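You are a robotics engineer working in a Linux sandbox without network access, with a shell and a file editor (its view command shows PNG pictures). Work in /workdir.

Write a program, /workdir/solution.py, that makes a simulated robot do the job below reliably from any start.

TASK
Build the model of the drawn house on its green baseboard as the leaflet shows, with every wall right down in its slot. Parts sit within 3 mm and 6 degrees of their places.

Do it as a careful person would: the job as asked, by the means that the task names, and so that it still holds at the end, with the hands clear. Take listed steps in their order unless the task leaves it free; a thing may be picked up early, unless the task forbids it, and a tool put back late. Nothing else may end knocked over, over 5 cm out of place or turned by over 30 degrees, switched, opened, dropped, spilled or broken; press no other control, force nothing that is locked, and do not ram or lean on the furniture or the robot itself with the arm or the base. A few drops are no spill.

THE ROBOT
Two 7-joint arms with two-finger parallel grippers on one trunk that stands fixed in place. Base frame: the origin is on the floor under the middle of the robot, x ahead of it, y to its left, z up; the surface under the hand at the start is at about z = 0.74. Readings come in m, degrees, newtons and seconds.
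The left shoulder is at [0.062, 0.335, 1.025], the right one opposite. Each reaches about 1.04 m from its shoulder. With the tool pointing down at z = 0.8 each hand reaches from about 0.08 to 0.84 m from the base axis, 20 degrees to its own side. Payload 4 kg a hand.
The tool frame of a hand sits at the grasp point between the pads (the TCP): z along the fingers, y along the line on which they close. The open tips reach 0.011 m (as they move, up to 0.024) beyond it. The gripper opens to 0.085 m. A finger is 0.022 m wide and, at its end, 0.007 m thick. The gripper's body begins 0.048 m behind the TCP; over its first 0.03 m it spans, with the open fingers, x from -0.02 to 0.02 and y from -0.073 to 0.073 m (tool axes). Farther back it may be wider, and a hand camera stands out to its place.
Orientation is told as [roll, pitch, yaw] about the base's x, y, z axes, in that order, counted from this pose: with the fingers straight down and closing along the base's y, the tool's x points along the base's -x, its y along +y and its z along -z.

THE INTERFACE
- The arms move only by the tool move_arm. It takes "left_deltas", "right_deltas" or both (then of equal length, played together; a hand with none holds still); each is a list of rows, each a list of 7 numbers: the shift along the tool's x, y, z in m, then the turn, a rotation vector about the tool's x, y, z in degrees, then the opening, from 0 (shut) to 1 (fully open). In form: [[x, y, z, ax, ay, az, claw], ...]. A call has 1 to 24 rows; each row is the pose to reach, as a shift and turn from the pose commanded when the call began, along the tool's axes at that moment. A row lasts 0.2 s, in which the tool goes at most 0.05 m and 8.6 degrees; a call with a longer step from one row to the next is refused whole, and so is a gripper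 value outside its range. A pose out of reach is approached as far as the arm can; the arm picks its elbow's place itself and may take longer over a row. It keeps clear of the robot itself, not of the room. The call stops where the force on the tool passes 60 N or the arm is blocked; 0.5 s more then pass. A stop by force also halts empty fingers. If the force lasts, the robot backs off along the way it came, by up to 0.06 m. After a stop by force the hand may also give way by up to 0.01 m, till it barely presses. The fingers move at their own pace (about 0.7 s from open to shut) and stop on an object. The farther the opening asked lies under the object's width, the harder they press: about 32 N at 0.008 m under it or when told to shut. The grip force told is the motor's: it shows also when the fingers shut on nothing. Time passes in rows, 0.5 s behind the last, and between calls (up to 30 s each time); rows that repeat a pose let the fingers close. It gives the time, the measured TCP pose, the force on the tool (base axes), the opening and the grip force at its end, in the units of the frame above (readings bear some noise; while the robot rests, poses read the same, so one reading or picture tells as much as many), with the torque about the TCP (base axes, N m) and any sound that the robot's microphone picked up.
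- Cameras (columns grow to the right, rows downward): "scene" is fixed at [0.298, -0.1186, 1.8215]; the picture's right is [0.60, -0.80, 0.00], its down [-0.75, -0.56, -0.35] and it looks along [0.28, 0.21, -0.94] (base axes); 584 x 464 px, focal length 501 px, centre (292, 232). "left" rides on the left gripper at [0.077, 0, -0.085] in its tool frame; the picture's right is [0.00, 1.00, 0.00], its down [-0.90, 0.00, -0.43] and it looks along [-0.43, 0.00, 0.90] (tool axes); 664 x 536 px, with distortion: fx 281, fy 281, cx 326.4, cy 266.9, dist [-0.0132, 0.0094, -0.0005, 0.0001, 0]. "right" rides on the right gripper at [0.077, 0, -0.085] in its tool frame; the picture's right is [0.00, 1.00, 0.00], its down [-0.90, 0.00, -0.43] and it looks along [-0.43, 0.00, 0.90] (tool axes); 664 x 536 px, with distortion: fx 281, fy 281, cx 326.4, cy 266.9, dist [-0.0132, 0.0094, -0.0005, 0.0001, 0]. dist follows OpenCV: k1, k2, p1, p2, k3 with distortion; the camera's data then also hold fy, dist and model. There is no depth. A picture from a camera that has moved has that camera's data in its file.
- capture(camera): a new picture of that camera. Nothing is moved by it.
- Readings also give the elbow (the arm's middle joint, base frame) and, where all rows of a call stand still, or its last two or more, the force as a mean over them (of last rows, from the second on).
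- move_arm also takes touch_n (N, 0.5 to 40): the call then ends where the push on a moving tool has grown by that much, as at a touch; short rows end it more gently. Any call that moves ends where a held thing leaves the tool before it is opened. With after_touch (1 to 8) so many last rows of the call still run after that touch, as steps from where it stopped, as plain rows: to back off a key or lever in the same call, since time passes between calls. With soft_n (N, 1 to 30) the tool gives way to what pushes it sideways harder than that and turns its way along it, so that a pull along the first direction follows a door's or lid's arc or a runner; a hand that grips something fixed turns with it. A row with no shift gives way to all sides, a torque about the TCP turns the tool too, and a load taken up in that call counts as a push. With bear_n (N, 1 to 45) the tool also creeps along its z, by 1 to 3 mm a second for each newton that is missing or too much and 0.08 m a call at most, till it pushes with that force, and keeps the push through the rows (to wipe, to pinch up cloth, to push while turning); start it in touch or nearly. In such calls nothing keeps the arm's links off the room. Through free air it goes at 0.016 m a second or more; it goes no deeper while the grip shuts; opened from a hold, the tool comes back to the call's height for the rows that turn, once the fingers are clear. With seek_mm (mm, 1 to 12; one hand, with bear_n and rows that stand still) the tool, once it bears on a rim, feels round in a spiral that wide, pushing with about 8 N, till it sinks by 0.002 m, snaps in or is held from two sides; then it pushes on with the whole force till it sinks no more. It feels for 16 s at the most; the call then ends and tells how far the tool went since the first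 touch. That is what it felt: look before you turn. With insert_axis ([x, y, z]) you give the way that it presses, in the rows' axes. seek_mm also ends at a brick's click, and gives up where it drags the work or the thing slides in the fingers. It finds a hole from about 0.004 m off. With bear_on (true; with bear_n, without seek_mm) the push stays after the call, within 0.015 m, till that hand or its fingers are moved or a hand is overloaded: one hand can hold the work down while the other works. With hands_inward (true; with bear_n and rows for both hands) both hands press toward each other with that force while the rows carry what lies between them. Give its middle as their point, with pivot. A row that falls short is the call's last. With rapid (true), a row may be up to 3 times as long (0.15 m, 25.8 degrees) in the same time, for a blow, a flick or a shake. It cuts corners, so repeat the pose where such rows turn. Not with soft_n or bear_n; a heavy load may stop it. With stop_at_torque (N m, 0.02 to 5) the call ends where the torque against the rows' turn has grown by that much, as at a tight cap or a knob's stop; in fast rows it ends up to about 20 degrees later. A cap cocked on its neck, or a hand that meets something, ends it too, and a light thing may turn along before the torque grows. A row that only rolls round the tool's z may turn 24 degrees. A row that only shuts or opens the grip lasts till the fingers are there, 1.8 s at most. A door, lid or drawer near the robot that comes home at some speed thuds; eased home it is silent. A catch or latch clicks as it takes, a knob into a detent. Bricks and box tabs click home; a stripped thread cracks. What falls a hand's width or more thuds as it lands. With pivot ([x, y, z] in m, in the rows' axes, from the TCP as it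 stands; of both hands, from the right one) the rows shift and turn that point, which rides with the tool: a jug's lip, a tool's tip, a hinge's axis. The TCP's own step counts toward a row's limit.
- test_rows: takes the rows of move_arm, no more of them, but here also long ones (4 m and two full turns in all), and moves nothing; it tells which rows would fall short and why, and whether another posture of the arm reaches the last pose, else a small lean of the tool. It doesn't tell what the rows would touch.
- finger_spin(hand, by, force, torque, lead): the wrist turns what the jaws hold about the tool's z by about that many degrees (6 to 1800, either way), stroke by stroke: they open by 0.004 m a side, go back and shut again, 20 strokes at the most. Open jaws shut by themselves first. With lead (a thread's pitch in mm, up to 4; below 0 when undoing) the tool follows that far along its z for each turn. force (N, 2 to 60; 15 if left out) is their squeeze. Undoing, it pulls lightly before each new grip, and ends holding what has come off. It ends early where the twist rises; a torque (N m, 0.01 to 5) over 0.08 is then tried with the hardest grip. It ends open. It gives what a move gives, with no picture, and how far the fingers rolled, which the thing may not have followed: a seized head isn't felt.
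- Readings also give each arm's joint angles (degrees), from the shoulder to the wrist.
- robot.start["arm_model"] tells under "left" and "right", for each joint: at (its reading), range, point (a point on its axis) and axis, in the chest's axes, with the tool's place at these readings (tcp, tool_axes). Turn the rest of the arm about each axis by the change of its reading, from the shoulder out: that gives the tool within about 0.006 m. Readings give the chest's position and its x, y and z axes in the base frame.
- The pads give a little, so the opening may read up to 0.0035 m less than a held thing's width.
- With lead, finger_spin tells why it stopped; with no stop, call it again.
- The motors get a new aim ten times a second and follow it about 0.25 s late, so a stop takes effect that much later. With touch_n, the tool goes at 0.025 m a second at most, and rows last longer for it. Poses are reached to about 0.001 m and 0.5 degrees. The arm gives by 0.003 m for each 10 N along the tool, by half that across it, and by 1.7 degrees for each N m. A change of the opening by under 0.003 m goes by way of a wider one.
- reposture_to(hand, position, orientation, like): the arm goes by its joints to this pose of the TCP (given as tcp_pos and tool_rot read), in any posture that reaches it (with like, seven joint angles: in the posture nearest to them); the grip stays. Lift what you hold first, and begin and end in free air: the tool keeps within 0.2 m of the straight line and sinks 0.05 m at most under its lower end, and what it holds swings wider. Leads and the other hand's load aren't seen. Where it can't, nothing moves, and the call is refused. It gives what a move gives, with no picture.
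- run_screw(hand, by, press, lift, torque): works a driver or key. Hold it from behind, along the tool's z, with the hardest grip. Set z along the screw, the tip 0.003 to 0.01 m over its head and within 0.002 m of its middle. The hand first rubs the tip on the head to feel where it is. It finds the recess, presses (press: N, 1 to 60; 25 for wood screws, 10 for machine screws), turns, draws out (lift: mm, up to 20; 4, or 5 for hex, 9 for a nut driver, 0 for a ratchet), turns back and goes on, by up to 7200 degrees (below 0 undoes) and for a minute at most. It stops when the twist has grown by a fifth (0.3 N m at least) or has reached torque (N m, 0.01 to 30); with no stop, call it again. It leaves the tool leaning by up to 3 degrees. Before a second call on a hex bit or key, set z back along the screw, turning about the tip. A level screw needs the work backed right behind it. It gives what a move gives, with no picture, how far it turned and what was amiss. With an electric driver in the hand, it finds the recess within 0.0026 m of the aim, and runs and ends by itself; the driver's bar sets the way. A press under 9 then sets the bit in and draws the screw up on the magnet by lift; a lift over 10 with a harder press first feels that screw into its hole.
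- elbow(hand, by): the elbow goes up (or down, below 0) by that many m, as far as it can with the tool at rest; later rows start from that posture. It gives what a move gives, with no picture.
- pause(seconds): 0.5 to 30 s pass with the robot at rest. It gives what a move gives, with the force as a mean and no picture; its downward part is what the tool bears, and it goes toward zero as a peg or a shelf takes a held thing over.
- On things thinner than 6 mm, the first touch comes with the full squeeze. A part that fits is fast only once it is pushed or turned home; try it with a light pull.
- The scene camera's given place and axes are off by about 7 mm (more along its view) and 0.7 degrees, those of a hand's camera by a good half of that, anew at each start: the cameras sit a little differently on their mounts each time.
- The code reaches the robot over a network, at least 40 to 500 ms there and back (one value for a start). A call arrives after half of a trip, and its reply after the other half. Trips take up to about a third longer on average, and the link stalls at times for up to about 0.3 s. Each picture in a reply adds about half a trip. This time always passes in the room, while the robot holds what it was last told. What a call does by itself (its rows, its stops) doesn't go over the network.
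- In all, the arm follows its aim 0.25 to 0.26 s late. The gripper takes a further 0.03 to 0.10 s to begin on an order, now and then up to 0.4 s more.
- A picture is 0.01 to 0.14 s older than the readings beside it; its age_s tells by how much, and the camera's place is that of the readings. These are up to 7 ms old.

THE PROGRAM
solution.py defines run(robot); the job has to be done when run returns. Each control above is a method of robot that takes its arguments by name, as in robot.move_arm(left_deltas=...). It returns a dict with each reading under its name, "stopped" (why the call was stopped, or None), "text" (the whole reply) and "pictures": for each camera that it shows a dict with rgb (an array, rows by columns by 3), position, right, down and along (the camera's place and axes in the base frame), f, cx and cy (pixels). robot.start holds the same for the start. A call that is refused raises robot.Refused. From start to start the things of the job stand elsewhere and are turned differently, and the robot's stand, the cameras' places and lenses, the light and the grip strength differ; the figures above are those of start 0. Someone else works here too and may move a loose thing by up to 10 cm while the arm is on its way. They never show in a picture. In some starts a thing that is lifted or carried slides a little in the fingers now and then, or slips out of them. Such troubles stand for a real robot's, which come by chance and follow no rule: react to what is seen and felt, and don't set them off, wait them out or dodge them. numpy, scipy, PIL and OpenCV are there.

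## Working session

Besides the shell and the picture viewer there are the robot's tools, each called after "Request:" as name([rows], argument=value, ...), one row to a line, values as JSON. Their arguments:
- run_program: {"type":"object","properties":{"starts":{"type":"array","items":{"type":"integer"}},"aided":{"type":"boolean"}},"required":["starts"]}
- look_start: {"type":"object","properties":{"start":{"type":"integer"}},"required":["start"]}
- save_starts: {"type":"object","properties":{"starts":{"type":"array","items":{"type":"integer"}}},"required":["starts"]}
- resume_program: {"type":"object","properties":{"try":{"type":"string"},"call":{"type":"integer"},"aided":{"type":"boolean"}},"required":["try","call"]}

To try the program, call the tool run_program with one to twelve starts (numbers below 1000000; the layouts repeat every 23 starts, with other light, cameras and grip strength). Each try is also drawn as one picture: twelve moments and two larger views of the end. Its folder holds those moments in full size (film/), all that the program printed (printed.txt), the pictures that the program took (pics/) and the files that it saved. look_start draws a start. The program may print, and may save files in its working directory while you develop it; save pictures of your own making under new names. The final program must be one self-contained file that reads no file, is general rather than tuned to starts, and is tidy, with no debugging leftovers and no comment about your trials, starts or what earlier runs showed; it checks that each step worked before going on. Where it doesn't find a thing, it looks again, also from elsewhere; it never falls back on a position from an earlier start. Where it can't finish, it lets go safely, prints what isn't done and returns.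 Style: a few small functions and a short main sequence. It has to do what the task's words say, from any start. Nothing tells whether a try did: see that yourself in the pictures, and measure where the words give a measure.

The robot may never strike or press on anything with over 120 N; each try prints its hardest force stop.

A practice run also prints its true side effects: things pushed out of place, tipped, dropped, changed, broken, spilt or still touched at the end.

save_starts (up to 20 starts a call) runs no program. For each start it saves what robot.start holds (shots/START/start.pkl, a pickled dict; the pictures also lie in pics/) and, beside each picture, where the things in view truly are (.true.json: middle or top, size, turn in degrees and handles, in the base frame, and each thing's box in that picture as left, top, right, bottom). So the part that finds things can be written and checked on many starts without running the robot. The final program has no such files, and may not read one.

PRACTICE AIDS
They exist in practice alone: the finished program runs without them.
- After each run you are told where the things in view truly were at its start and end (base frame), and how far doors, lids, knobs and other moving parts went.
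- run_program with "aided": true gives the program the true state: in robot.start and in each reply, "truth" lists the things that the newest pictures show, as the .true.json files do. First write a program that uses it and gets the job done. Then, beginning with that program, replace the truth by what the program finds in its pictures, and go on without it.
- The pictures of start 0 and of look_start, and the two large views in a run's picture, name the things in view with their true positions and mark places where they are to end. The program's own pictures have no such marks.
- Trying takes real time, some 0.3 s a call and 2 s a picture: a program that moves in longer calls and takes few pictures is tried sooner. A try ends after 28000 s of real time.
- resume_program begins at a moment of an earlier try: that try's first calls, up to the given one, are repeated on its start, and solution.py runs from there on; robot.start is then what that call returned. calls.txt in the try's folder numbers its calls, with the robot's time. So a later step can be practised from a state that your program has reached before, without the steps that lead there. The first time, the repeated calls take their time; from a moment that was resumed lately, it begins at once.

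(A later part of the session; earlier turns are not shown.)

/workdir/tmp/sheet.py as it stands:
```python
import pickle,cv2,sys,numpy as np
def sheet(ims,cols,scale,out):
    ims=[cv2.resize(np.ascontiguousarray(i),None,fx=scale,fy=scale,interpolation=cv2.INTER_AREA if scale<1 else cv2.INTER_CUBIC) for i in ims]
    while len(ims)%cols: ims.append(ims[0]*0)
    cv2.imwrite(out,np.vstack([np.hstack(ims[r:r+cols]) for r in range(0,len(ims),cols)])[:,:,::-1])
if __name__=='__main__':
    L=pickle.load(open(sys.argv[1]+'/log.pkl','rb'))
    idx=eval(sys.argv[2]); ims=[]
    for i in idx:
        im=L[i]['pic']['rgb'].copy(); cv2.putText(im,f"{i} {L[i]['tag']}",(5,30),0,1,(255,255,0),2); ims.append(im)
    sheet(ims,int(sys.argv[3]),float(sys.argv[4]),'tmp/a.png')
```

```bash
cd /workdir && cat src/50_plan.py src/60_job.py src/dev_tail.txt
```

```text
# ---------------------------------------------------------------- choosing grips

FINGER_ROOM, REGRIP_COST = 14, 4.0
Move = namedtuple("Move", "arm grip width place final")


def grips_across(handle, axis):
    """The ways to close the fingers on a handle along one of its axes: tool pose and width."""
    centre, half = handle.hull.mean(0), np.ptp(handle.hull, axis=0) / 2
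    spins = range(0, 90, 18) if len(handle.hull) > len(CORNERS) else [0]
    width, bite = round(2 * half[axis]), np.minimum(2 * half - 2, PAD)
    for y, lean in product((AXES[axis], -AXES[axis]), np.arange(0, 360, 7.5)):
        z = turn(y * lean) @ AXES[axis - 1]
        x = np.cross(y, z)
        at_rim = -np.sign(z) * (half - bite + PAD / 2 * (abs(x) + abs(z)))
        pads = [at_rim * a for a in AXES if abs(z @ a) > 0.6] + [at_rim] * int(abs(z).max() < 0.87)
        for pad, spin in product(pads, spins):
            yield pose(*centre, spin) @ frame(np.c_[x, y, z], pad - z * (fingertip(width) - PAD / 2)), width


@lru_cache(None)
def grips(shape):
    ways = [way for handle, axes in shape.handles for axis in axes for way in grips_across(handle, axis)]
    return [np.array(column) for column in zip(*ways)]


def rests(part):
    """The ways in which a part can lie on a table, each with the angle by which it may tip without falling."""
    sides = [pose(roll=90) @ pose(yaw=90 * i) for i in range(max(1, 4 // len(part.places)))]
    found = []
    for way in [pose(), *sides, pose(roll=180)]:
        points = apply(way, part.shape.hull - part.shape.middle)
        height = -points[:, 2].min()
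        foot = points[points[:, 2] < 0.5 - height, :2]
        tipping = heading((height, min(foot.max(0).min(), -foot.min(0).max())))
        if tipping > 3:
            found.append((pose(z=height) @ way @ pose(*-part.shape.middle), tipping))
    return found


def grip_costs(arms, shape, places, tools, widths):
    """The cost of each arm and grip (columns) at each place of the part (rows), obstacles aside."""
    costs = np.full((len(places), len(arms), len(tools)), np.inf)
    place, grip = np.nonzero(places[:, 2, :3] @ tools[:, :3, 2].T < -0.55)
    held = places[place] @ tools[grip]
    pads = held[:, :3, 3] + held[:, :3, 2] * (fingertip(widths[grip, None]) - PAD / 2)
    weight = (places[place] @ [*shape.middle, 1])[:, :3] - pads
    twisting = (np.cross(weight, Z) * held[:, :3, 1]).sum(1) * shape.volume / 1.2e6
    for i, arm in enumerate(arms):
        costs[place, i, grip] = arm.strain(held) + twisting ** 2 + (widths[grip] / 70) ** 2
    return costs.reshape(len(places), -1)


def crowding(part, place, grip, width, others, taken):
    """The cost of how near the gripper comes to other things; infinite where it would touch."""
    shut, ajar = (Body(gripper(min(gap, OPEN)), place @ grip) for gap in (width, width + FINGER_ROOM))
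    if corners(shut)[:, 2].min() < TABLE_Z + 1 or not taken and clearance(ajar, [Body(part.shape, place)]) < 0.5:
        return np.inf
    room = min(clearance(ajar, others), clearance(shut, others))
    return np.inf if room < 1 else 3 * ramp(room, 8, 1) ** 2


def cheapest_chain(costs, stays, check):
    """The cheapest way of (grip, place) moves from place 0 to a place whose stay is free, and its cost.

    check(place, grip) adds to the cost of a grip; it is asked only about grips on a chosen way.
    """
    checked = set()
    while True:
        from_place = np.where(stays == 0, 0, np.inf)
        for _ in range(4):
            from_grip = (costs + from_place[:, None]).min(0)
            from_place = np.where(stays == 0, 0, (costs + from_grip).min(1) + stays)
        if np.isinf(from_place[0]):
            return [], np.inf
        place, moves, used = 0, [], set()
        while stays[place]:
            grip = (costs[place] + from_grip).argmin()
            moves.append((grip, (costs[:, grip] + from_place).argmin()))
            used |= {(place, grip), (moves[-1][1], grip)}
            place = moves[-1][1]
        if used <= checked:
            return moves, from_place[0] - stays[0]
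        for pair in used - checked:
            costs[pair] += check(*pair)
        checked |= used


def plan_move(arms, part, others, spots=()):
    """The first move on the part's way into the house, by way of the free spots if need be, and the way's cost."""
    tools, widths = grips(part.shape)
    held = part.base in arms
    if held:
        tools, widths = np.r_[[inv(part.local)], tools], np.r_[round(part.base.gap), widths]
    stops = [(pose(*spot, yaw) @ rest, REGRIP_COST + 10 / tipping)
             for rest, tipping in rests(part) for spot in spots for yaw in range(0, 360, 30)]
    stops = [stop for stop in stops if clearance(Body(part.shape, shifted(stop[0], 8 * Z)), others) > 7]
    places = np.array([part.pose, *(part.seat.pose @ part.places), *(place for place, _ in stops)])
    stays = np.array([REGRIP_COST] + [0] * len(part.places) + [stay for _, stay in stops])

    @lru_cache(None)
    def check(place, grip):
        return crowding(part, places[place], tools[grip], widths[grip], others, taken=held and grip == 0)

    costs = grip_costs(arms, part.shape, places, tools, widths)
    if held:
        costs[0] = np.where(np.arange(costs.shape[1]) == arms.index(part.base) * len(tools), 0, np.inf)
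    moves, cost = cheapest_chain(costs, stays, lambda place, column: check(place, column % len(tools)))
    if not moves:
        return None, cost
    (arm, grip), place = divmod(moves[0][0], len(tools)), places[moves[0][1]]
    return Move(arms[arm], tools[grip], widths[grip], place, len(moves) == 1), cost


# ---------------------------------------------------------------- the job

ARM_SPACING = 150


class Bench:
    """The two arms, and what they know of the things on the table."""

    def __init__(self, robot):
        self.arms = [Arm(robot, "left"), Arm(robot, "right")]
        self.stands, self.parts = make_kit()
        self.board = self.stands[0]
        self.table = np.zeros(PLAN.shape[:2], bool)
        self.skyline = TABLE_Z + 72

    @property
    def things(self):
        return [thing for thing in self.stands + self.parts if thing.known]

    @property
    def lost(self):
        return sorted((t for t in self.stands + self.parts if t.local is None), key=lambda t: -t.shape.volume)

    def group(self, thing):
        return [thing] + [part for part in self.parts if thing in part.chain[1:]]

    def load(self, arm):
        return next((part for part in self.parts if part.base is arm), None)

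    def besides(self, thing):
        return [other for other in self.things if thing not in other.chain]

    def other(self, arm):
        return self.arms[arm is self.arms[0]]

    def look(self, arm):
        return arm.look(self.other(arm))


def overhead(bench, arm, tool):
    """The tool pose, raised so that the hand and its load pass over everything."""
    load = np.vstack([corners(thing) for thing in bench.group(arm)])
    return shifted(tool, Z * max(0, bench.skyline + 20 - apply(tool @ inv(arm.pose), load)[:, 2].min()))


def way_over(bench, arm, target):
    """The way to the target, or to above it, and whether it keeps clear of the other arm."""
    path, other = [arm.within_reach(overhead(bench, arm, tool)) for tool in arm.route(target)], bench.other(arm)
    return path, cdist(arm.spheres(np.array(path + [target])), other.spheres(other.pose)).min() > ARM_SPACING


def travel(bench, arm, target):
    path, clear = way_over(bench, arm, target)
    if not clear and target is not arm.rest:
        travel(bench, bench.other(arm), bench.other(arm).rest)
    if not arm.move(*path):
        raise Mishap(f"the {arm.name} arm was stopped on its way")


def watch(bench, arm, target):
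    """Points the idle hand's camera at the target, from as near as the other arm allows."""
    for back, aside in ((150, 150), (170, 190), (170, 250), (170, 310)):
        for tool in arm.viewpoints(target, np.array([-back, aside * arm.outward, 200]))[:5]:
            if way_over(bench, arm, tool)[1]:
                return travel(bench, arm, tool)


def look_from(bench, arm, target, offset, twist=0):
    tools = arm.viewpoints(np.array(target), np.array(offset), twist)
    travel(bench, arm, tools[0] if tools else arm.rest)
    return bench.look(arm)


def recognise(bench, thing, views):
    """Searches the views for a thing that stands by itself, and tells whether it was found."""
    group, found = bench.group(thing), [(0.35, None)]
    thing.put(np.eye(4))
    bodies = [Body(member.shape, member.pose) for member in group]
    guessed = [guess for view in views for guess in guesses(view, bodies, [np.eye(4)], bench.besides(thing))]
    for score, place in sorted(guessed, key=lambda guess: -guess[0])[:6]:
        thing.put(place)
        fit(views, bench.things, thing, SLIDING, COARSE[2:])
        found.append((score * support(views, bench.things, thing), thing.pose))
    thing.put(max(found, key=lambda guess: guess[0])[1])
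    note('recognise', thing.name, sorted([round(float(f[0]), 2) for f in found[1:]])[::-1], thing.known and to_step(thing.pose))  # DEV
    return thing.known


def survey(bench, wanted):
    """Looks over the whole table, from further places while a wanted thing is missing."""
    for sideways, lean in ((250, 0), (100, 150), (400, -150)):
        views = [look_from(bench, arm, (x, sideways * arm.outward, TABLE_Z), (offset, lean * arm.outward, 400))
                 for arm in bench.arms for x, offset in ((540, -20), (720, -120))]
        if all([thing.known or recognise(bench, thing, views) for thing in wanted]):
            for view in views:
                bench.table |= (view.plan[BLUE] > 0) | (paint(view, bench.things, (0, 0), bench.table.shape) > 0)
            return
    raise Mishap("cannot find the " + ", the ".join(thing.name for thing in wanted if not thing.known))


def calibrate(bench, arm):
    """Learns how the hand's camera sits on its mount, by looking at the board from all round."""
    board = bench.board
    views = [look_from(bench, arm, board.middle, (-100 + x, 50 * arm.outward + y, 230), twist)
             for x, y, twist in ((0, 70, -130), (-70, 0, -60), (70, 0, 0), (0, -70, 60), (-40, 40, 130))]
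    _, mount = fit(views, [board], board, SLIDING, (20, 20, 14, 14) + COARSE, jitter=CAMERA_JITTER, mount=CAMERA_MOUNT)
    note('calibrate', arm.name, to_step(mount), to_step(board.pose), [support([view], [board], board) for view in views])  # DEV
    if min(support([view], [board], board) for view in views) < 0.8:
        board.put(None)
        raise Mishap("the baseboard is not where it was")
    arm.mount = arm.mount @ mount


def relocate(bench, thing, views):
    """Measures anew where a thing is, and takes it as lost if the views do not show it there."""
    stand = thing in bench.stands
    share = settle(views, bench.things, thing, SEATED if thing.base else SLIDING, enough=0.75 if stand else 0.9)
    if stand:
        fit(views, bench.things, thing, SLIDING, LOCAL, jitter=CAMERA_JITTER)
    snap(bench, views, 'relocate', thing, share, to_step(thing.local))  # DEV
    if share < 0.45:
        thing.lose()
        raise Mishap(f"the {thing.name} is not where it was")


def sight(bench, part, arms):
    """Takes a picture with each of the hands, and measures the part and the stand that it is on."""
    views = [bench.look(arm) for arm in arms]
    for thing in dict.fromkeys([part.chain[-1], part]):
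        relocate(bench, thing, views)


def examine(bench, part):
    """Looks at a loose part from both of its sides, to be sure which way round it is."""
    arm = min(bench.arms, key=lambda arm: norm(arm.shoulder - part.middle))
    middle, across = part.middle, part.pose[:3, 1] * [100, 100, 0]
    if not recognise(bench, part, [look_from(bench, arm, middle, side * across + [-40, 0, 250]) for side in (1, -1)]):
        raise Mishap(f"the {part.name} is not where it was")


def free_spots(bench, part):
    """Places to set the part down: on the table, and on the bare corner of the baseboard."""
    table = cv2.morphologyEx(np.uint8(bench.table), cv2.MORPH_CLOSE, np.ones((5, 5)))
    sizes = abs(part.shape.hull - part.shape.middle).max(0)
    spots = PLAN[::12, ::12][cv2.distanceTransform(table, cv2.DIST_L2, 5)[::12, ::12] * CELL > norm(sizes) + 15]
    spots = spots[Solids(bench.besides(part)).distance(spots + 10 * Z) > np.median(sizes) + 10]
    nearest = sorted(spots, key=lambda spot: max(norm(spot - arm.shoulder) for arm in bench.arms))
    return [apply(bench.board.pose, np.array([-70, -45, 18])), *nearest[:20]]


def choose_move(bench, part):
    move, cost = plan_move(bench.arms, part, bench.besides(part))
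    if cost > 2 * REGRIP_COST:
        move, cost = plan_move(bench.arms, part, bench.besides(part), free_spots(bench, part))
    if not move:
        raise Mishap(f"no grip takes the {part.name} to its place")
    note('plan', part.name, move.arm.name, 'w', move.width, 'final', move.final, 'cost', cost, 'lean', angle(-(part.pose @ move.grip)[2, 2]), to_step(move.place))  # DEV
    return move


def remoteness(bench, place):
    """How far the nearer arm would have to stretch for the back wall, were the baseboard at that place."""
    wrists = apply(place, np.array([(62 + aside, 64, 360) for aside in (-200, 200)]))
    return cdist(wrists, [arm.shoulder for arm in bench.arms]).min()


def draw_board_nearer(bench):
    """Pulls the baseboard a little by its back edge, if the arms could hardly reach its back slots."""
    if bench.lost:
        survey(bench, bench.lost)
    board, others, pulls = bench.board, bench.besides(bench.board), []
    if remoteness(bench, board.pose) < FULL_REACH - 8:
        return
    for arm, nearer, skew, spin, lean in product(bench.arms, range(8, 37, 4), (-1, 0, 1), (-90, 90), (10, 20, 30)):
        place = board.pose @ pose(y=-nearer, yaw=skew * nearer / 4)
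        hook = pose(roll=lean) @ pose(yaw=spin) @ DOWN
        outline = apply(hook, gripper(OPEN).edges[:, :3])
        tips = outline[outline[:, 2] < outline[:, 2].min() + 14]
        hook = shifted(hook, [0, 82, 4] - tips.min(0) * [0, 1, 1])
        tools = np.array([board.pose @ shifted(hook, 6 * Y), place @ hook, place @ shifted(hook, 6 * Y)])
        if min(clearance(Body(BOARD, place), others), clearance(Body(gripper(OPEN), tools[0]), others)) > 5:
            pulls.append((max(remoteness(bench, place), FULL_REACH - 40) + nearer / 2 + arm.strain(tools).sum(), arm, tools, place))
    if pulls:
        _, arm, (behind, pulled, free), place = min(pulls, key=lambda pull: pull[0])
        note('pull', arm.name, remoteness(bench, board.pose), _, to_step(behind), to_step(pulled))  # DEV
        travel(bench, arm, shifted(behind, 60 * Z))
        relocate(bench, board, [bench.look(arm)])
        if not arm.move(behind, stride=5, touch_n=5):
            raise Mishap("the fingers met something behind the baseboard")
        arm.move(pulled, free, stride=2, touch_n=25)
        board.put(place)
        travel(bench, arm, shifted(free, 100 * Z))
        relocate(bench, board, [bench.look(arm)])


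def pick(bench, part, move):
    arm = move.arm
    travel(bench, arm, shifted(part.pose @ move.grip, 60 * Z))
    sight(bench, part, [arm])
    tool = part.pose @ move.grip
    arm.opening = min(move.width + FINGER_ROOM, OPEN)
    if not (arm.move(shifted(tool, 32 * Z), stride=15) and arm.move(tool, stride=4, touch_n=5)):
        raise Mishap(f"the fingers met something above the {part.name}")
    arm.set_fingers(0)
    note('at grip', to_step(inv(tool) @ arm.pose), arm.gap)  # DEV
    if abs(arm.gap - move.width) > 4:
        raise Mishap(f"the fingers missed the {part.name}")
    part.origin = Thing("origin", part.shape, part.base, part.local)
    part.base, part.local = arm, inv(move.grip)
    if not arm.move(shifted(arm.pose, 12 * Z), stride=4):
        raise Mishap(f"the {part.name} did not come up")


def measure(bench, arm, part, goal):
    """Measures with both cameras where the goal is, and how the part sits in the fingers."""
    if arm.gap < 4:
        raise Mishap(f"the {part.name} slipped out of the fingers")
    views = [bench.look(arm), bench.look(bench.other(arm))]
    if goal.base:
        relocate(bench, goal.chain[-1], views)
    before = part.local  # DEV
    share = settle(views, bench.things, part, GRIPPED, arm.pose @ pose(z=12))
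    snap(bench, views, 'measure', part, share, to_step(inv(goal.pose) @ part.pose), 'slip', to_step(inv(before) @ part.local), 'gap', arm.gap)  # DEV
    if share < 0.4:
        raise Mishap(f"cannot see how the {part.name} sits in the fingers")


def bring(arm, part, goal, *offsets, **how):
    return arm.move(*(shifted(goal.pose, offset) @ inv(part.local) for offset in offsets), **how)


def roomy_side(bench, part, goal):
    """A small shift that keeps the part off its neighbours while it goes down past them."""
    shifts = [np.zeros(3), *(3 * CIRCLE[::2] @ goal.pose[:3, :3].T * [1, 1, 0])]
    ghosts = [Body(part.shape, shifted(goal.pose, shift + (part.depth + 5) * Z)) for shift in shifts]
    return shifts[np.argmax([min(3.5, clearance(ghost, bench.besides(part))) for ghost in ghosts])]


def hover(bench, arm, part, goal, height):
    """Carries the part over its goal, sets it straight there, and lowers it to that height."""
    aside = roomy_side(bench, part, goal)
    travel(bench, arm, shifted(goal.pose, aside + (height + 18) * Z) @ inv(part.local))
    watch(bench, bench.other(arm), goal.middle)
    measure(bench, arm, part, goal)
    level = max(part.middle[2] - goal.middle[2] - 8, height)
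    if not bring(arm, part, goal, aside + level * Z, aside + height * Z, stride=5, touch_n=5):
        raise Mishap(f"the {part.name} met something on its way down")


def insert(bench, arm, part, goal, depth):
    """Lowers the part from just over its goal till it is right down."""
    for attempt in range(4):
        measure(bench, arm, part, goal)
        bring(arm, part, goal, (depth + 2.5) * Z, -3 * Z, stride=1.2, touch_n=8)
        note('down', to_step(inv(goal.pose) @ part.pose))  # DEV
        if attempt and part.middle[2] - goal.middle[2] > 2.2:
            arm.seek()
            note('seek', to_step(inv(goal.pose) @ part.pose)[:3])  # DEV
        if arm.gap > 4 and part.middle[2] - goal.middle[2] < 2.2:
            return
        bring(arm, part, goal, (depth + 6) * Z, stride=3)
    raise Mishap(f"the {part.name} does not go in")


def let_go(bench, arm):
    arm.set_fingers(arm.gap + FINGER_ROOM)
    arm.move(shifted(arm.pose, 30 * Z), overhead(bench, arm, shifted(arm.pose, 60 * Z)), stride=15)
    arm.set_fingers(OPEN)


def put_down(bench, part, goal):
    arm, depth = part.base, part.depth if goal.base else 0
    hover(bench, arm, part, goal, depth + 8)
    insert(bench, arm, part, goal, depth)
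    part.put(goal.pose, goal.base)
    bench.skyline = max(bench.skyline, corners(part)[:, 2].max())
    let_go(bench, arm)
    sight(bench, part, bench.arms)
    note('placed', part.name, to_step(inv(goal.pose) @ part.pose))  # DEV


def find_fallen(bench, part):
    spot = apply(part.last_seen, part.shape.middle) * [1, 1, 0] + (TABLE_Z + 20) * Z
    arm = min(bench.arms, key=lambda arm: norm(arm.shoulder - spot))
    views = [look_from(bench, arm, spot, offset) for offset in ((20, 0, 260), (-50, 130, 230), (-160, 0, 220), (-50, -130, 230))]
    part.put(part.last_seen)
    snap(bench, views, 'fallen', part)
    raise ValueError('fallen')


def install(bench, part):
    while not part.in_place:
        if not part.known and part.origin:
            find_fallen(bench, part)
        if bench.lost:
            survey(bench, bench.lost)
        if not part.base and not part.origin:
            examine(bench, part)
        move = choose_move(bench, part)
        goal = Thing("goal", part.shape)
        goal.put(move.place, part.seat if move.final else None)
        if part.base is not move.arm:
            pick(bench, part, move)
        put_down(bench, part, goal)
        if move.final and not part.in_place:
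            raise Mishap(f"the {part.name} does not sit right")


def back_off(bench):
    """Lifts both hands clear after a mishap, and notes what they have dropped."""
    for arm in bench.arms:
        if bench.load(arm) and arm.gap < 4:
            bench.load(arm).lose()
        if not bench.load(arm) and arm.opening < OPEN:
            let_go(bench, arm)
        arm.move(overhead(bench, arm, arm.pose), stride=10)


def persist(bench, step, *details):
    """Does a step, and does it again after a mishap."""
    for _ in range(4):
        try:
            return step(bench, *details)
        except Mishap as mishap:
            note('MISHAP', mishap)  # DEV
            back_off(bench)
    step(bench, *details)


def get_ready(bench):
    for arm in bench.arms:
        arm.raise_elbow()
    survey(bench, [bench.board])
    for arm in bench.arms:
        calibrate(bench, arm)
    survey(bench, bench.lost)


def run(robot):
    bench = Bench(robot)
    persist(bench, get_ready)
    persist(bench, draw_board_nearer)
    for part in bench.parts:
        persist(bench, install, part)
    for arm in bench.arms:
        travel(bench, arm, arm.rest)
    note('END ok')


import pickle, time, traceback
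np.set_printoptions(suppress=True, precision=2, linewidth=250)
LOG, NOTES = [], []


def _fmt(a):
    if isinstance(a, (float, np.floating)):
        return f'{a:.2f}'
    if isinstance(a, (list, tuple, np.ndarray)):
        return '[' + ' '.join(_fmt(x) for x in a) + ']'
    return str(a)


def note(*a):
    NOTES.append(f'{len(LOG) - 1:4d} ' + ' '.join(_fmt(x) for x in a))


SNAPS = []


def snap(bench, views, what, thing, *a):
    note(what, thing.name, *a)
    SNAPS.append(dict(i=len(LOG) - 1, what=what, name=thing.name,
                      views=[(v.picture['call'], v.pose, [(h.shape.gap, h.pose) for h in v.hands]) for v in views],
                      things={t.name: (t.pose, t.base and t.base.name) for t in bench.things}))


for _g in range(0, 88):
    gripper(_g).gap = fingers(_g).gap = _g


def _strip(r):
    r = dict(r)
    r['pictures'] = {c: {k: v for k, v in p.items() if k != 'rgb'} for c, p in (r.get('pictures') or {}).items()}
    return r


class Logged:
    def __init__(self, robot):
        self.robot, self.start, self.Refused = robot, robot.start, robot.Refused
        LOG.append(('start', {}, _strip(robot.start)))

    def __getattr__(self, name):
        def call(**kw):
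            r = getattr(self.robot, name)(**kw)
            LOG.append((name, kw, _strip(r)))
            for p in (r.get('pictures') or {}).values():
                p['call'] = len(LOG) - 1
            extra = [l for l in r['text'].split('\n') if l and not l.startswith(('t:', 'left_', 'right_', 'chest', 'left joints', 'right joints', 'stops so far'))]
            if extra and name != 'capture':
                s = 'left' if 'left_deltas' in kw else 'right'
                note('   >>', r.get('t'), ' | '.join(extra).replace('the force on the tool changed by as much as was asked', 'touch').replace("; the commanded pose now lies on the row's line, as far along as the tool got", ''), r.get(s + '_ft_force'))
            return r
        return call


_run = run


def run(robot):
    t0 = time.process_time()
    try:
        _run(Logged(robot))
    except Exception:
        note(traceback.format_exc())
        print(traceback.format_exc()[-400:])
    finally:
        print('calls', len(LOG), 'pics', sum(l[0] == 'capture' for l in LOG), 'cpu', round(time.process_time() - t0))
        if type(robot).__name__ != 'Replay':
            pickle.dump(LOG, open('log.pkl', 'wb'))
            pickle.dump(SNAPS, open('snaps.pkl', 'wb'))
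            open('notes.txt', 'w').write('\n'.join(NOTES) + '\n')
```

```bash
cd /workdir && cat tmp/rp.py tmp/sh.py tmp/sum.py tmp/ed.py; for s in 23 28 31 43; do echo == $s; tail -n 22 runs/012_start$s/notes.txt | cut -c1-230 | grep -v -E '^\s+(File|return|raise|find_|persist|_run|step)' ; done
```

```text
"""Offline tools. exec this; load() the source; snaps(run) gives the logged fit snapshots as live objects."""
import sys,os; sys.path[:0]=['/workdir','/workdir/tmp']
import build,glob,copy,pickle
from sheet import sheet
def rundir(n): return glob.glob(f'/workdir/runs/{int(n):03d}_*')[0]
def load(n=None):
    exec(open(rundir(n)+'/solution.py').read() if n else build.source(),globals())
def draw(v,things,centre=None,half=80,size=480,dots=True):
    if centre is None: x0=y0=0; sc=1; W,H=664,536
    else: c=v.pixels(centre); x0,y0=c-half; sc=size/2/half; W=H=size
    im=cv2.warpAffine(v.picture['rgb'],np.array([[sc,0,-x0*sc],[0,sc,-y0*sc]],'f8'),(W,H),flags=cv2.INTER_CUBIC)
    if dots:
        e=clear_edges(v,things,things); px=e.pixels; o,w=nearest_edges(v,e,2)
        for u,a,b in zip(px,o,w): cv2.circle(im,tuple(((u-[x0,y0])*sc*16).astype(int)),14 if sc>1 else 8,(0,255,0) if b>.15 and abs(a)<.8 else (255,0,0),-1,cv2.LINE_AA,4)
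    return im
_C={}
def rd(r):
    if r not in _C:
        d='/workdir/runs/%03d_start%d'%r; L=pickle.load(open(d+'/log.pkl','rb')); S=pickle.load(open(d+'/snaps.pkl','rb'))
        caps=[i for i,l in enumerate(L) if l[0]=='capture']; fs=sorted(glob.glob(d+'/pics/*.png'),key=lambda f:int(os.path.basename(f).split('_')[0]))
        _C[r]=L,S,dict(zip(caps,fs[len(fs)-len(caps):]))
    return _C[r]
def pic(r,i):
    L,S,files=rd(r); p=dict(next(iter(L[i][2]['pictures'].values()))); p['rgb']=cv2.imread(files[i])[:,:,::-1].copy(); p['call']=i; return p
def live(r,s):
    """views, things, thing for a snapshot"""
    st,pa=make_kit(); N={t.name:t for t in st+pa}
    views=[View(pic(r,i),p,[Body(fingers(hs[0][0]),hs[0][1]),Body(gripper(hs[1][0]),hs[1][1])]) for i,p,hs in s['views']]
    for n in('left','right'): N[n]=Thing(n,None,None,views[0].hands[0].pose if rd(r)[0][s['views'][0][0]][1]['camera']==n else views[0].hands[1].pose)
    for n,(p,b) in s['things'].items(): N[n].put(p)
    for n,(p,b) in s['things'].items():
        if b: N[n].put(p,N[b])
    return views,[N[n] for n in s['things']],N[s['name']]
def snapat(r,i,name=None): return [s for s in rd(r)[1] if s['i']==i and name in(None,s['name'])][-1]
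def show(items,half=60,cols=4,both=True,scale=1,gain=1):
    ims=[]
    for r,i,*name in items:
        views,things,t=live(r,snapat(r,i,*name))
        for v in views:
            for dots in ((0,1) if both else (1,)):
                im=draw(v,things,t.middle if half else None,half,dots=dots)
                if gain!=1: im=np.uint8(255*(im/255)**(1/gain))
                cv2.putText(im,f'{r[1]}:{i}',(5,25),0,.8,(255,255,0),2); ims.append(im)
    sheet(ims,cols,scale,'/workdir/tmp/a.png')
exec(open('/workdir/tmp/rp.py').read()); load(); exec(sys.argv[1])
import sys,re,glob
for d in sorted(glob.glob('/workdir/runs/'+sys.argv[1])):
    print('==',d.split('/')[-1]); line=''
    for l in open(d+'/notes.txt'):
        w=l.split()
        if len(w)<2: continue
        br=[[float(x) for x in b.split()] if re.match(r'^[-\d. ]+$',b) else b for b in re.findall(r'\[([^\[\]]*)\]',l)]
        sh=re.search(r' (\d\.\d\d) \[',l); sh=sh and sh.group(1)[1:]
        if w[1]=='plan':
            if line: print(line)
            m=re.search(r'plan (.*) (left|right) w (\S+) final (\S+) cost (\S+) lean (\S+)',l)
            line=f"{w[0]} {''.join(x[0] for x in m[1].split())} {m[2][0].upper()}{m[3]}/{float(m[6]):.0f}{'' if m[4]=='True' else ' VIA'}:"
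        elif w[1]=='relocate' and 'baseboard' in l: b=sh
        elif w[1]=='relocate': line+=f' r{sh}'
        elif w[1]=='measure': line+=f' m{sh}'+(f'({br[1][0]:.1f},{br[1][2]:.1f},{br[1][4]:.1f}°)' if max(abs(br[1][0]),abs(br[1][2]),abs(br[1][4]))>1.2 else '')
        elif w[1]=='down': line+=f' D({br[0][0]:.1f},{br[0][1]:.1f},{br[0][2]:.1f})'
        elif w[1]=='placed': line+=f' b{b} P({br[0][0]:.1f},{br[0][1]:.1f},{br[0][2]:.1f},{max(map(abs,br[0][3:])):.1f}°)'
        elif w[1]=='MISHAP': line+=' !!'+w[0]+' '+' '.join(w[2:])+'!!'
        elif w[1]=='>>' and not re.search(r'hand\): touch \[',l): line+=' <'+w[0]+' '+' '.join(w[3:])[:90]+'>'
        elif w[1] in('seek','END'): line+=' '+' '.join(w[1:])
    print(line)
def sub(name,old,new,count=1):
    import glob
    f=glob.glob(f'/workdir/src/*{name}*')[0]; s=open(f).read()
    assert s.count(old)>=1 and (count==0 or s.count(old)==count),(name,old[:60],s.count(old))
    open(f,'w').write(s.replace(old,new))
def cut(name,a,b,new):
    import glob
    f=glob.glob(f'/workdir/src/*{name}*')[0]; s=open(f).read(); i=s.index(a); j=s.index(b,i) if b else len(s)
    open(f,'w').write(s[:i]+new+s[j:])
== 23
 417 relocate wall rack 0.97 [663.69 383.41 740.00 -0.00 -0.00 -90.64]
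 417 relocate long upper wall 0.94 [-60.93 74.96 7.00 0.02 0.16 -0.02]
 420 at grip [0.64 -0.35 0.14 0.11 0.44 0.04] 7.90
 422    >> 810.60 heard: thud | stopped in row 14 (left hand): the held thing left the tool; the commanded pose is now the measured one [-0.50 -0.10 0.30]
 422 MISHAP the left arm was stopped on its way
 435 fallen long upper wall
 435 Traceback (most recent call last):
    ~~~~^^^^^^^^^^^^^^^
    ~~~~~~~^^^^^^^^^^^^^^^^^^^^^^
    ~~~~~~~~~~~^^^^^^^^^^^^^
ValueError: fallen

== 28
 207 relocate wall rack 0.95 [656.12 348.48 740.00 0.00 0.00 -89.51]
 207 relocate wing back wall 0.95 [-60.99 25.01 6.98 -0.01 -0.04 -0.01]
 210 at grip [-1.04 0.96 -0.80 0.09 0.34 0.17] 7.80
 213    >> 483.50 stopped in row 13 (left hand): the held thing left the tool; the commanded pose is now the measured one [0.40 -0.70 1.50]
 213 MISHAP the left arm was stopped on its way
 226 fallen wing back wall
 226 Traceback (most recent call last):
    ~~~~^^^^^^^^^^^^^^^
    ~~~~~~~^^^^^^^^^^^^^^^^^^^^^^
    ~~~~~~~~~~~^^^^^^^^^^^^^
ValueError: fallen

== 31
  93 relocate wall rack 0.92 [661.14 204.72 740.00 -0.00 -0.00 -92.76]
  93 relocate short plain wall 0.88 [60.97 124.95 7.09 0.02 -0.01 0.08]
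  96 at grip [0.20 0.86 0.03 0.47 0.08 -0.21] 70.00
  98    >> 233.00 stopped in row 18 (right hand): the held thing left the tool; the commanded pose is now the measured one [1.50 -3.20 0.20]
  98 MISHAP the right arm was stopped on its way
 111 fallen short plain wall
 111 Traceback (most recent call last):
    ~~~~^^^^^^^^^^^^^^^
    ~~~~~~~^^^^^^^^^^^^^^^^^^^^^^
    ~~~~~~~~~~~^^^^^^^^^^^^^
ValueError: fallen

== 43
 112 relocate wall rack 0.90 [654.41 191.74 740.00 0.00 0.00 -88.09]
 112 relocate arched door wall 0.78 [61.20 25.13 7.26 0.15 -0.05 0.07]
 115 at grip [0.54 -1.16 -0.24 -0.14 0.05 0.23] 7.90
 117    >> 268.60 stopped in row 24 (right hand): the held thing left the tool; the commanded pose is now the measured one [-0.40 -0.20 -0.40]
 117 MISHAP the right arm was stopped on its way
 130 fallen arched door wall
 130 Traceback (most recent call last):
    ~~~~^^^^^^^^^^^^^^^
    ~~~~~~~^^^^^^^^^^^^^^^^^^^^^^
    ~~~~~~~~~~~^^^^^^^^^^^^^
ValueError: fallen
```

```bash
cd /workdir && grep -H -E 'MISHAP|seek|left the tool|thud' runs/012_start*/notes.txt | cut -c1-220; ls runs/012_start24; cat runs/012_start24/printed.txt
```

```text
runs/012_start23/notes.txt: 288 MISHAP the wing deck does not sit right
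runs/012_start23/notes.txt: 310 MISHAP the wing deck does not sit right
runs/012_start23/notes.txt: 422    >> 810.60 heard: thud | stopped in row 14 (left hand): the held thing left the tool; the commanded pose is now the measured one [-0.50 -0.10 0.30]
runs/012_start23/notes.txt: 422 MISHAP the left arm was stopped on its way
runs/012_start25/notes.txt: 271 seek [2.18 -4.46 -3.63]
runs/012_start25/notes.txt: 324 MISHAP the porch deck does not sit right
runs/012_start26/notes.txt: 284 MISHAP the wing deck does not sit right
runs/012_start28/notes.txt: 213    >> 483.50 stopped in row 13 (left hand): the held thing left the tool; the commanded pose is now the measured one [0.40 -0.70 1.50]
runs/012_start28/notes.txt: 213 MISHAP the left arm was stopped on its way
runs/012_start31/notes.txt:  98    >> 233.00 stopped in row 18 (right hand): the held thing left the tool; the commanded pose is now the measured one [1.50 -3.20 0.20]
runs/012_start31/notes.txt:  98 MISHAP the right arm was stopped on its way
runs/012_start32/notes.txt: 315 MISHAP the porch deck does not sit right
runs/012_start33/notes.txt: 330 MISHAP the wing deck does not sit right
runs/012_start33/notes.txt: 351 seek [-5.52 1.35 2.45]
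runs/012_start33/notes.txt: 370 MISHAP the fingers missed the porch deck
runs/012_start43/notes.txt: 117    >> 268.60 stopped in row 24 (right hand): the held thing left the tool; the commanded pose is now the measured one [-0.40 -0.20 -0.40]
runs/012_start43/notes.txt: 117 MISHAP the right arm was stopped on its way
calls.txt
film
film.png
log.pkl
notes.txt
pics
printed.txt
snaps.pkl
solution.py
calls 465 pics 170 cpu 115
```

```bash
cd /workdir && python tmp/sh.py "
ims=[]
for s in (23,28,31,43):
    r=(12,s); S=[x for x in rd(r)[1] if x['what']=='fallen'][-1]
    views,things,t=live(r,S)
    for v in views: ims.append(draw(v,things,t.middle*[1,1,0]+[0,0,770],160,480,dots=False))
sheet(ims,4,1,'/workdir/tmp/a.png')"
```

```text
(no output)
```

View /workdir/tmp/a.png

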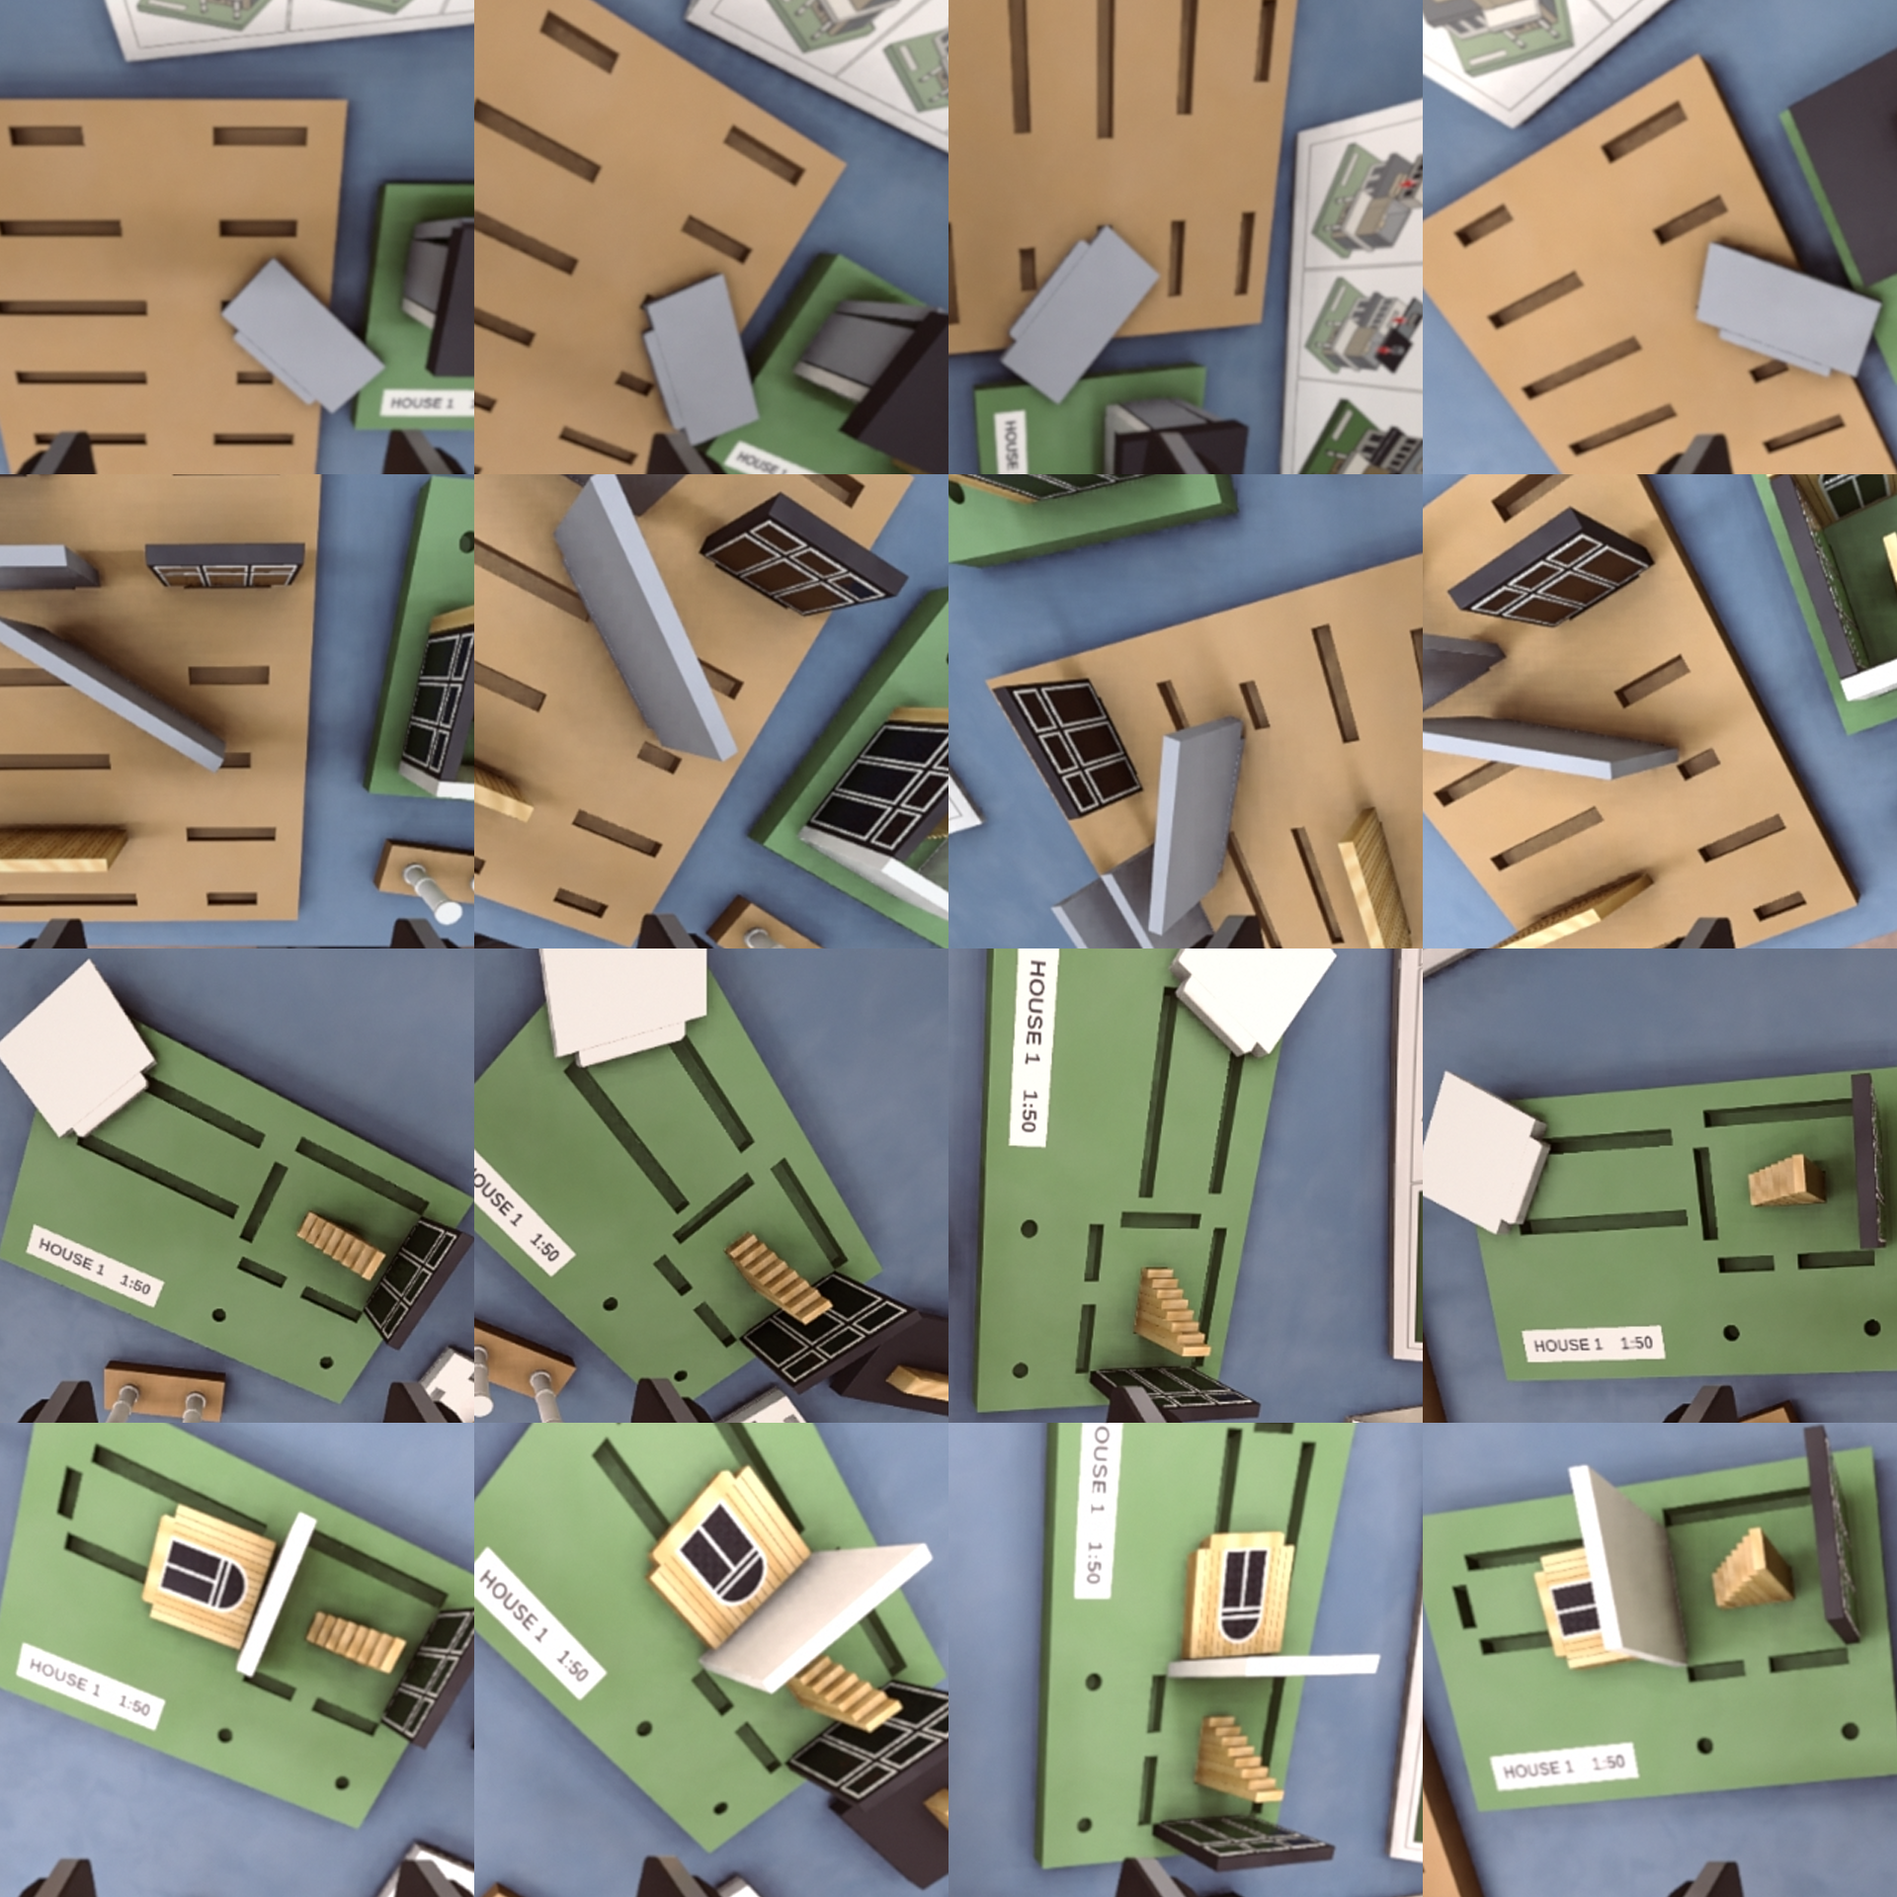

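```bash
cd /workdir && python tmp/sh.py "
for s,i,side in ((23,422,'left'),(28,213,'left'),(31,98,'right'),(43,117,'right')):
    L=rd((12,s))[0]
    for j in range(i-3,i+2):
        n,kw,r=L[j]; d=kw.get(side+'_deltas')
        print(s,j,n,d and len(d),d and np.round(d[-1],3),r['t'],r[side+'_tcp_pos'],r[side+'_tool_rot'],r[side+'_finger_gap'],r[side+'_finger_force'])
"
```

```text
23 419 move_arm 8 [-0.01 -0.    0.03 -0.11 -0.04 -0.04  0.26] 804.3 [0.7389, 0.4391, 0.8066] [-0.1, 22.6, -90.7] 0.0215 0.1
23 420 move_arm 3 [ 0. -0.  0.  0. -0.  0.  0.] 806.0 [0.7389, 0.439, 0.8065] [-0.1, 23.1, -90.7] 0.0079 31.6
23 421 move_arm 3 [ 0.01 -0.   -0.01  0.    0.   -0.    0.  ] 807.2 [0.7383, 0.4391, 0.8185] [-0.1, 23.1, -90.7] 0.0079 32.0
23 422 move_arm 24 [ -0.18   0.01  -0.23 -34.45 -17.35 120.43   0.  ] 810.6 [0.7396, 0.3333, 0.9605] [-8.0, 6.6, -141.1] 0.0 25.3
23 423 move_arm 3 [ 0.   -0.    0.    0.    0.   -0.    0.17] 812.0 [0.7399, 0.335, 0.9606] [-8.1, 6.7, -141.1] 0.0142 0.0
28 210 move_arm 3 [-0.  0.  0.  0. -0.  0.  0.] 474.2 [0.6816, 0.4087, 0.8108] [-0.1, 0.3, -89.7] 0.0078 31.4
28 211 move_arm 3 [ 0.   -0.   -0.01  0.   -0.    0.    0.  ] 475.6 [0.6824, 0.41, 0.8226] [-0.1, 0.3, -89.7] 0.0078 31.9
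28 212 move_arm None None 480.1 [0.6823, 0.4102, 0.8218] [-0.1, 0.3, -89.7] 0.0078 32.0
28 213 move_arm 24 [ -0.3   -0.05  -0.07  -0.31  -0.01 140.22   0.  ] 483.5 [0.6627, 0.2821, 0.8938] [-0.3, 0.1, -149.0] 0.0 24.4
28 214 move_arm 3 [-0.   -0.    0.    0.    0.    0.    0.17] 485.1 [0.6625, 0.2838, 0.8932] [-0.4, 0.2, -148.8] 0.0138 0.1
31 95 move_arm 9 [-0.02  0.    0.03  0.01  0.12 -0.03  0.99] 225.2 [0.7799, 0.1375, 0.806] [0.0, 37.3, 177.2] 0.0849 0.0
31 96 move_arm 3 [ 0.  0.  0. -0. -0. -0.  0.] 227.4 [0.78, 0.1371, 0.8057] [-0.3, 37.6, 177.6] 0.07 40.8
31 97 move_arm 3 [ 0.01 -0.   -0.01 -0.    0.    0.    0.  ] 228.7 [0.7796, 0.1378, 0.8172] [-0.3, 37.5, 177.5] 0.07 41.1
31 98 move_arm 18 [  0.01   0.27  -0.09  52.96  -0.18 -69.33   0.  ] 233.0 [0.7307, -0.1104, 0.8922] [-1.1, 34.2, -103.9] 0.0001 32.7
31 99 move_arm None None 234.6 [0.7295, -0.1063, 0.893] [-1.2, 34.3, -103.8] 0.0001 32.7
43 114 move_arm 9 [ 0.02  0.    0.03 -0.21  0.25  0.02  0.26] 259.5 [0.6828, 0.1244, 0.8122] [0.2, -29.9, 91.8] 0.0222 0.0
43 115 move_arm 3 [ 0.  0.  0.  0. -0. -0.  0.] 261.6 [0.6828, 0.1244, 0.8125] [0.1, -29.9, 91.8] 0.0079 25.9
43 116 move_arm 3 [-0.01  0.   -0.01 -0.    0.    0.    0.  ] 262.8 [0.6823, 0.1239, 0.8244] [0.1, -29.9, 91.8] 0.0079 25.9
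43 117 move_arm 24 [   0.15    0.02   -0.18  -52.89   20.65 -124.42    0.  ] 268.6 [0.6716, -0.0959, 0.9028] [10.5, -11.7, -136.0] 0.0002 18.4
43 118 move_arm None None 270.1 [0.6715, -0.0957, 0.9026] [10.5, -11.7, -136.1] 0.0002 18.7
```

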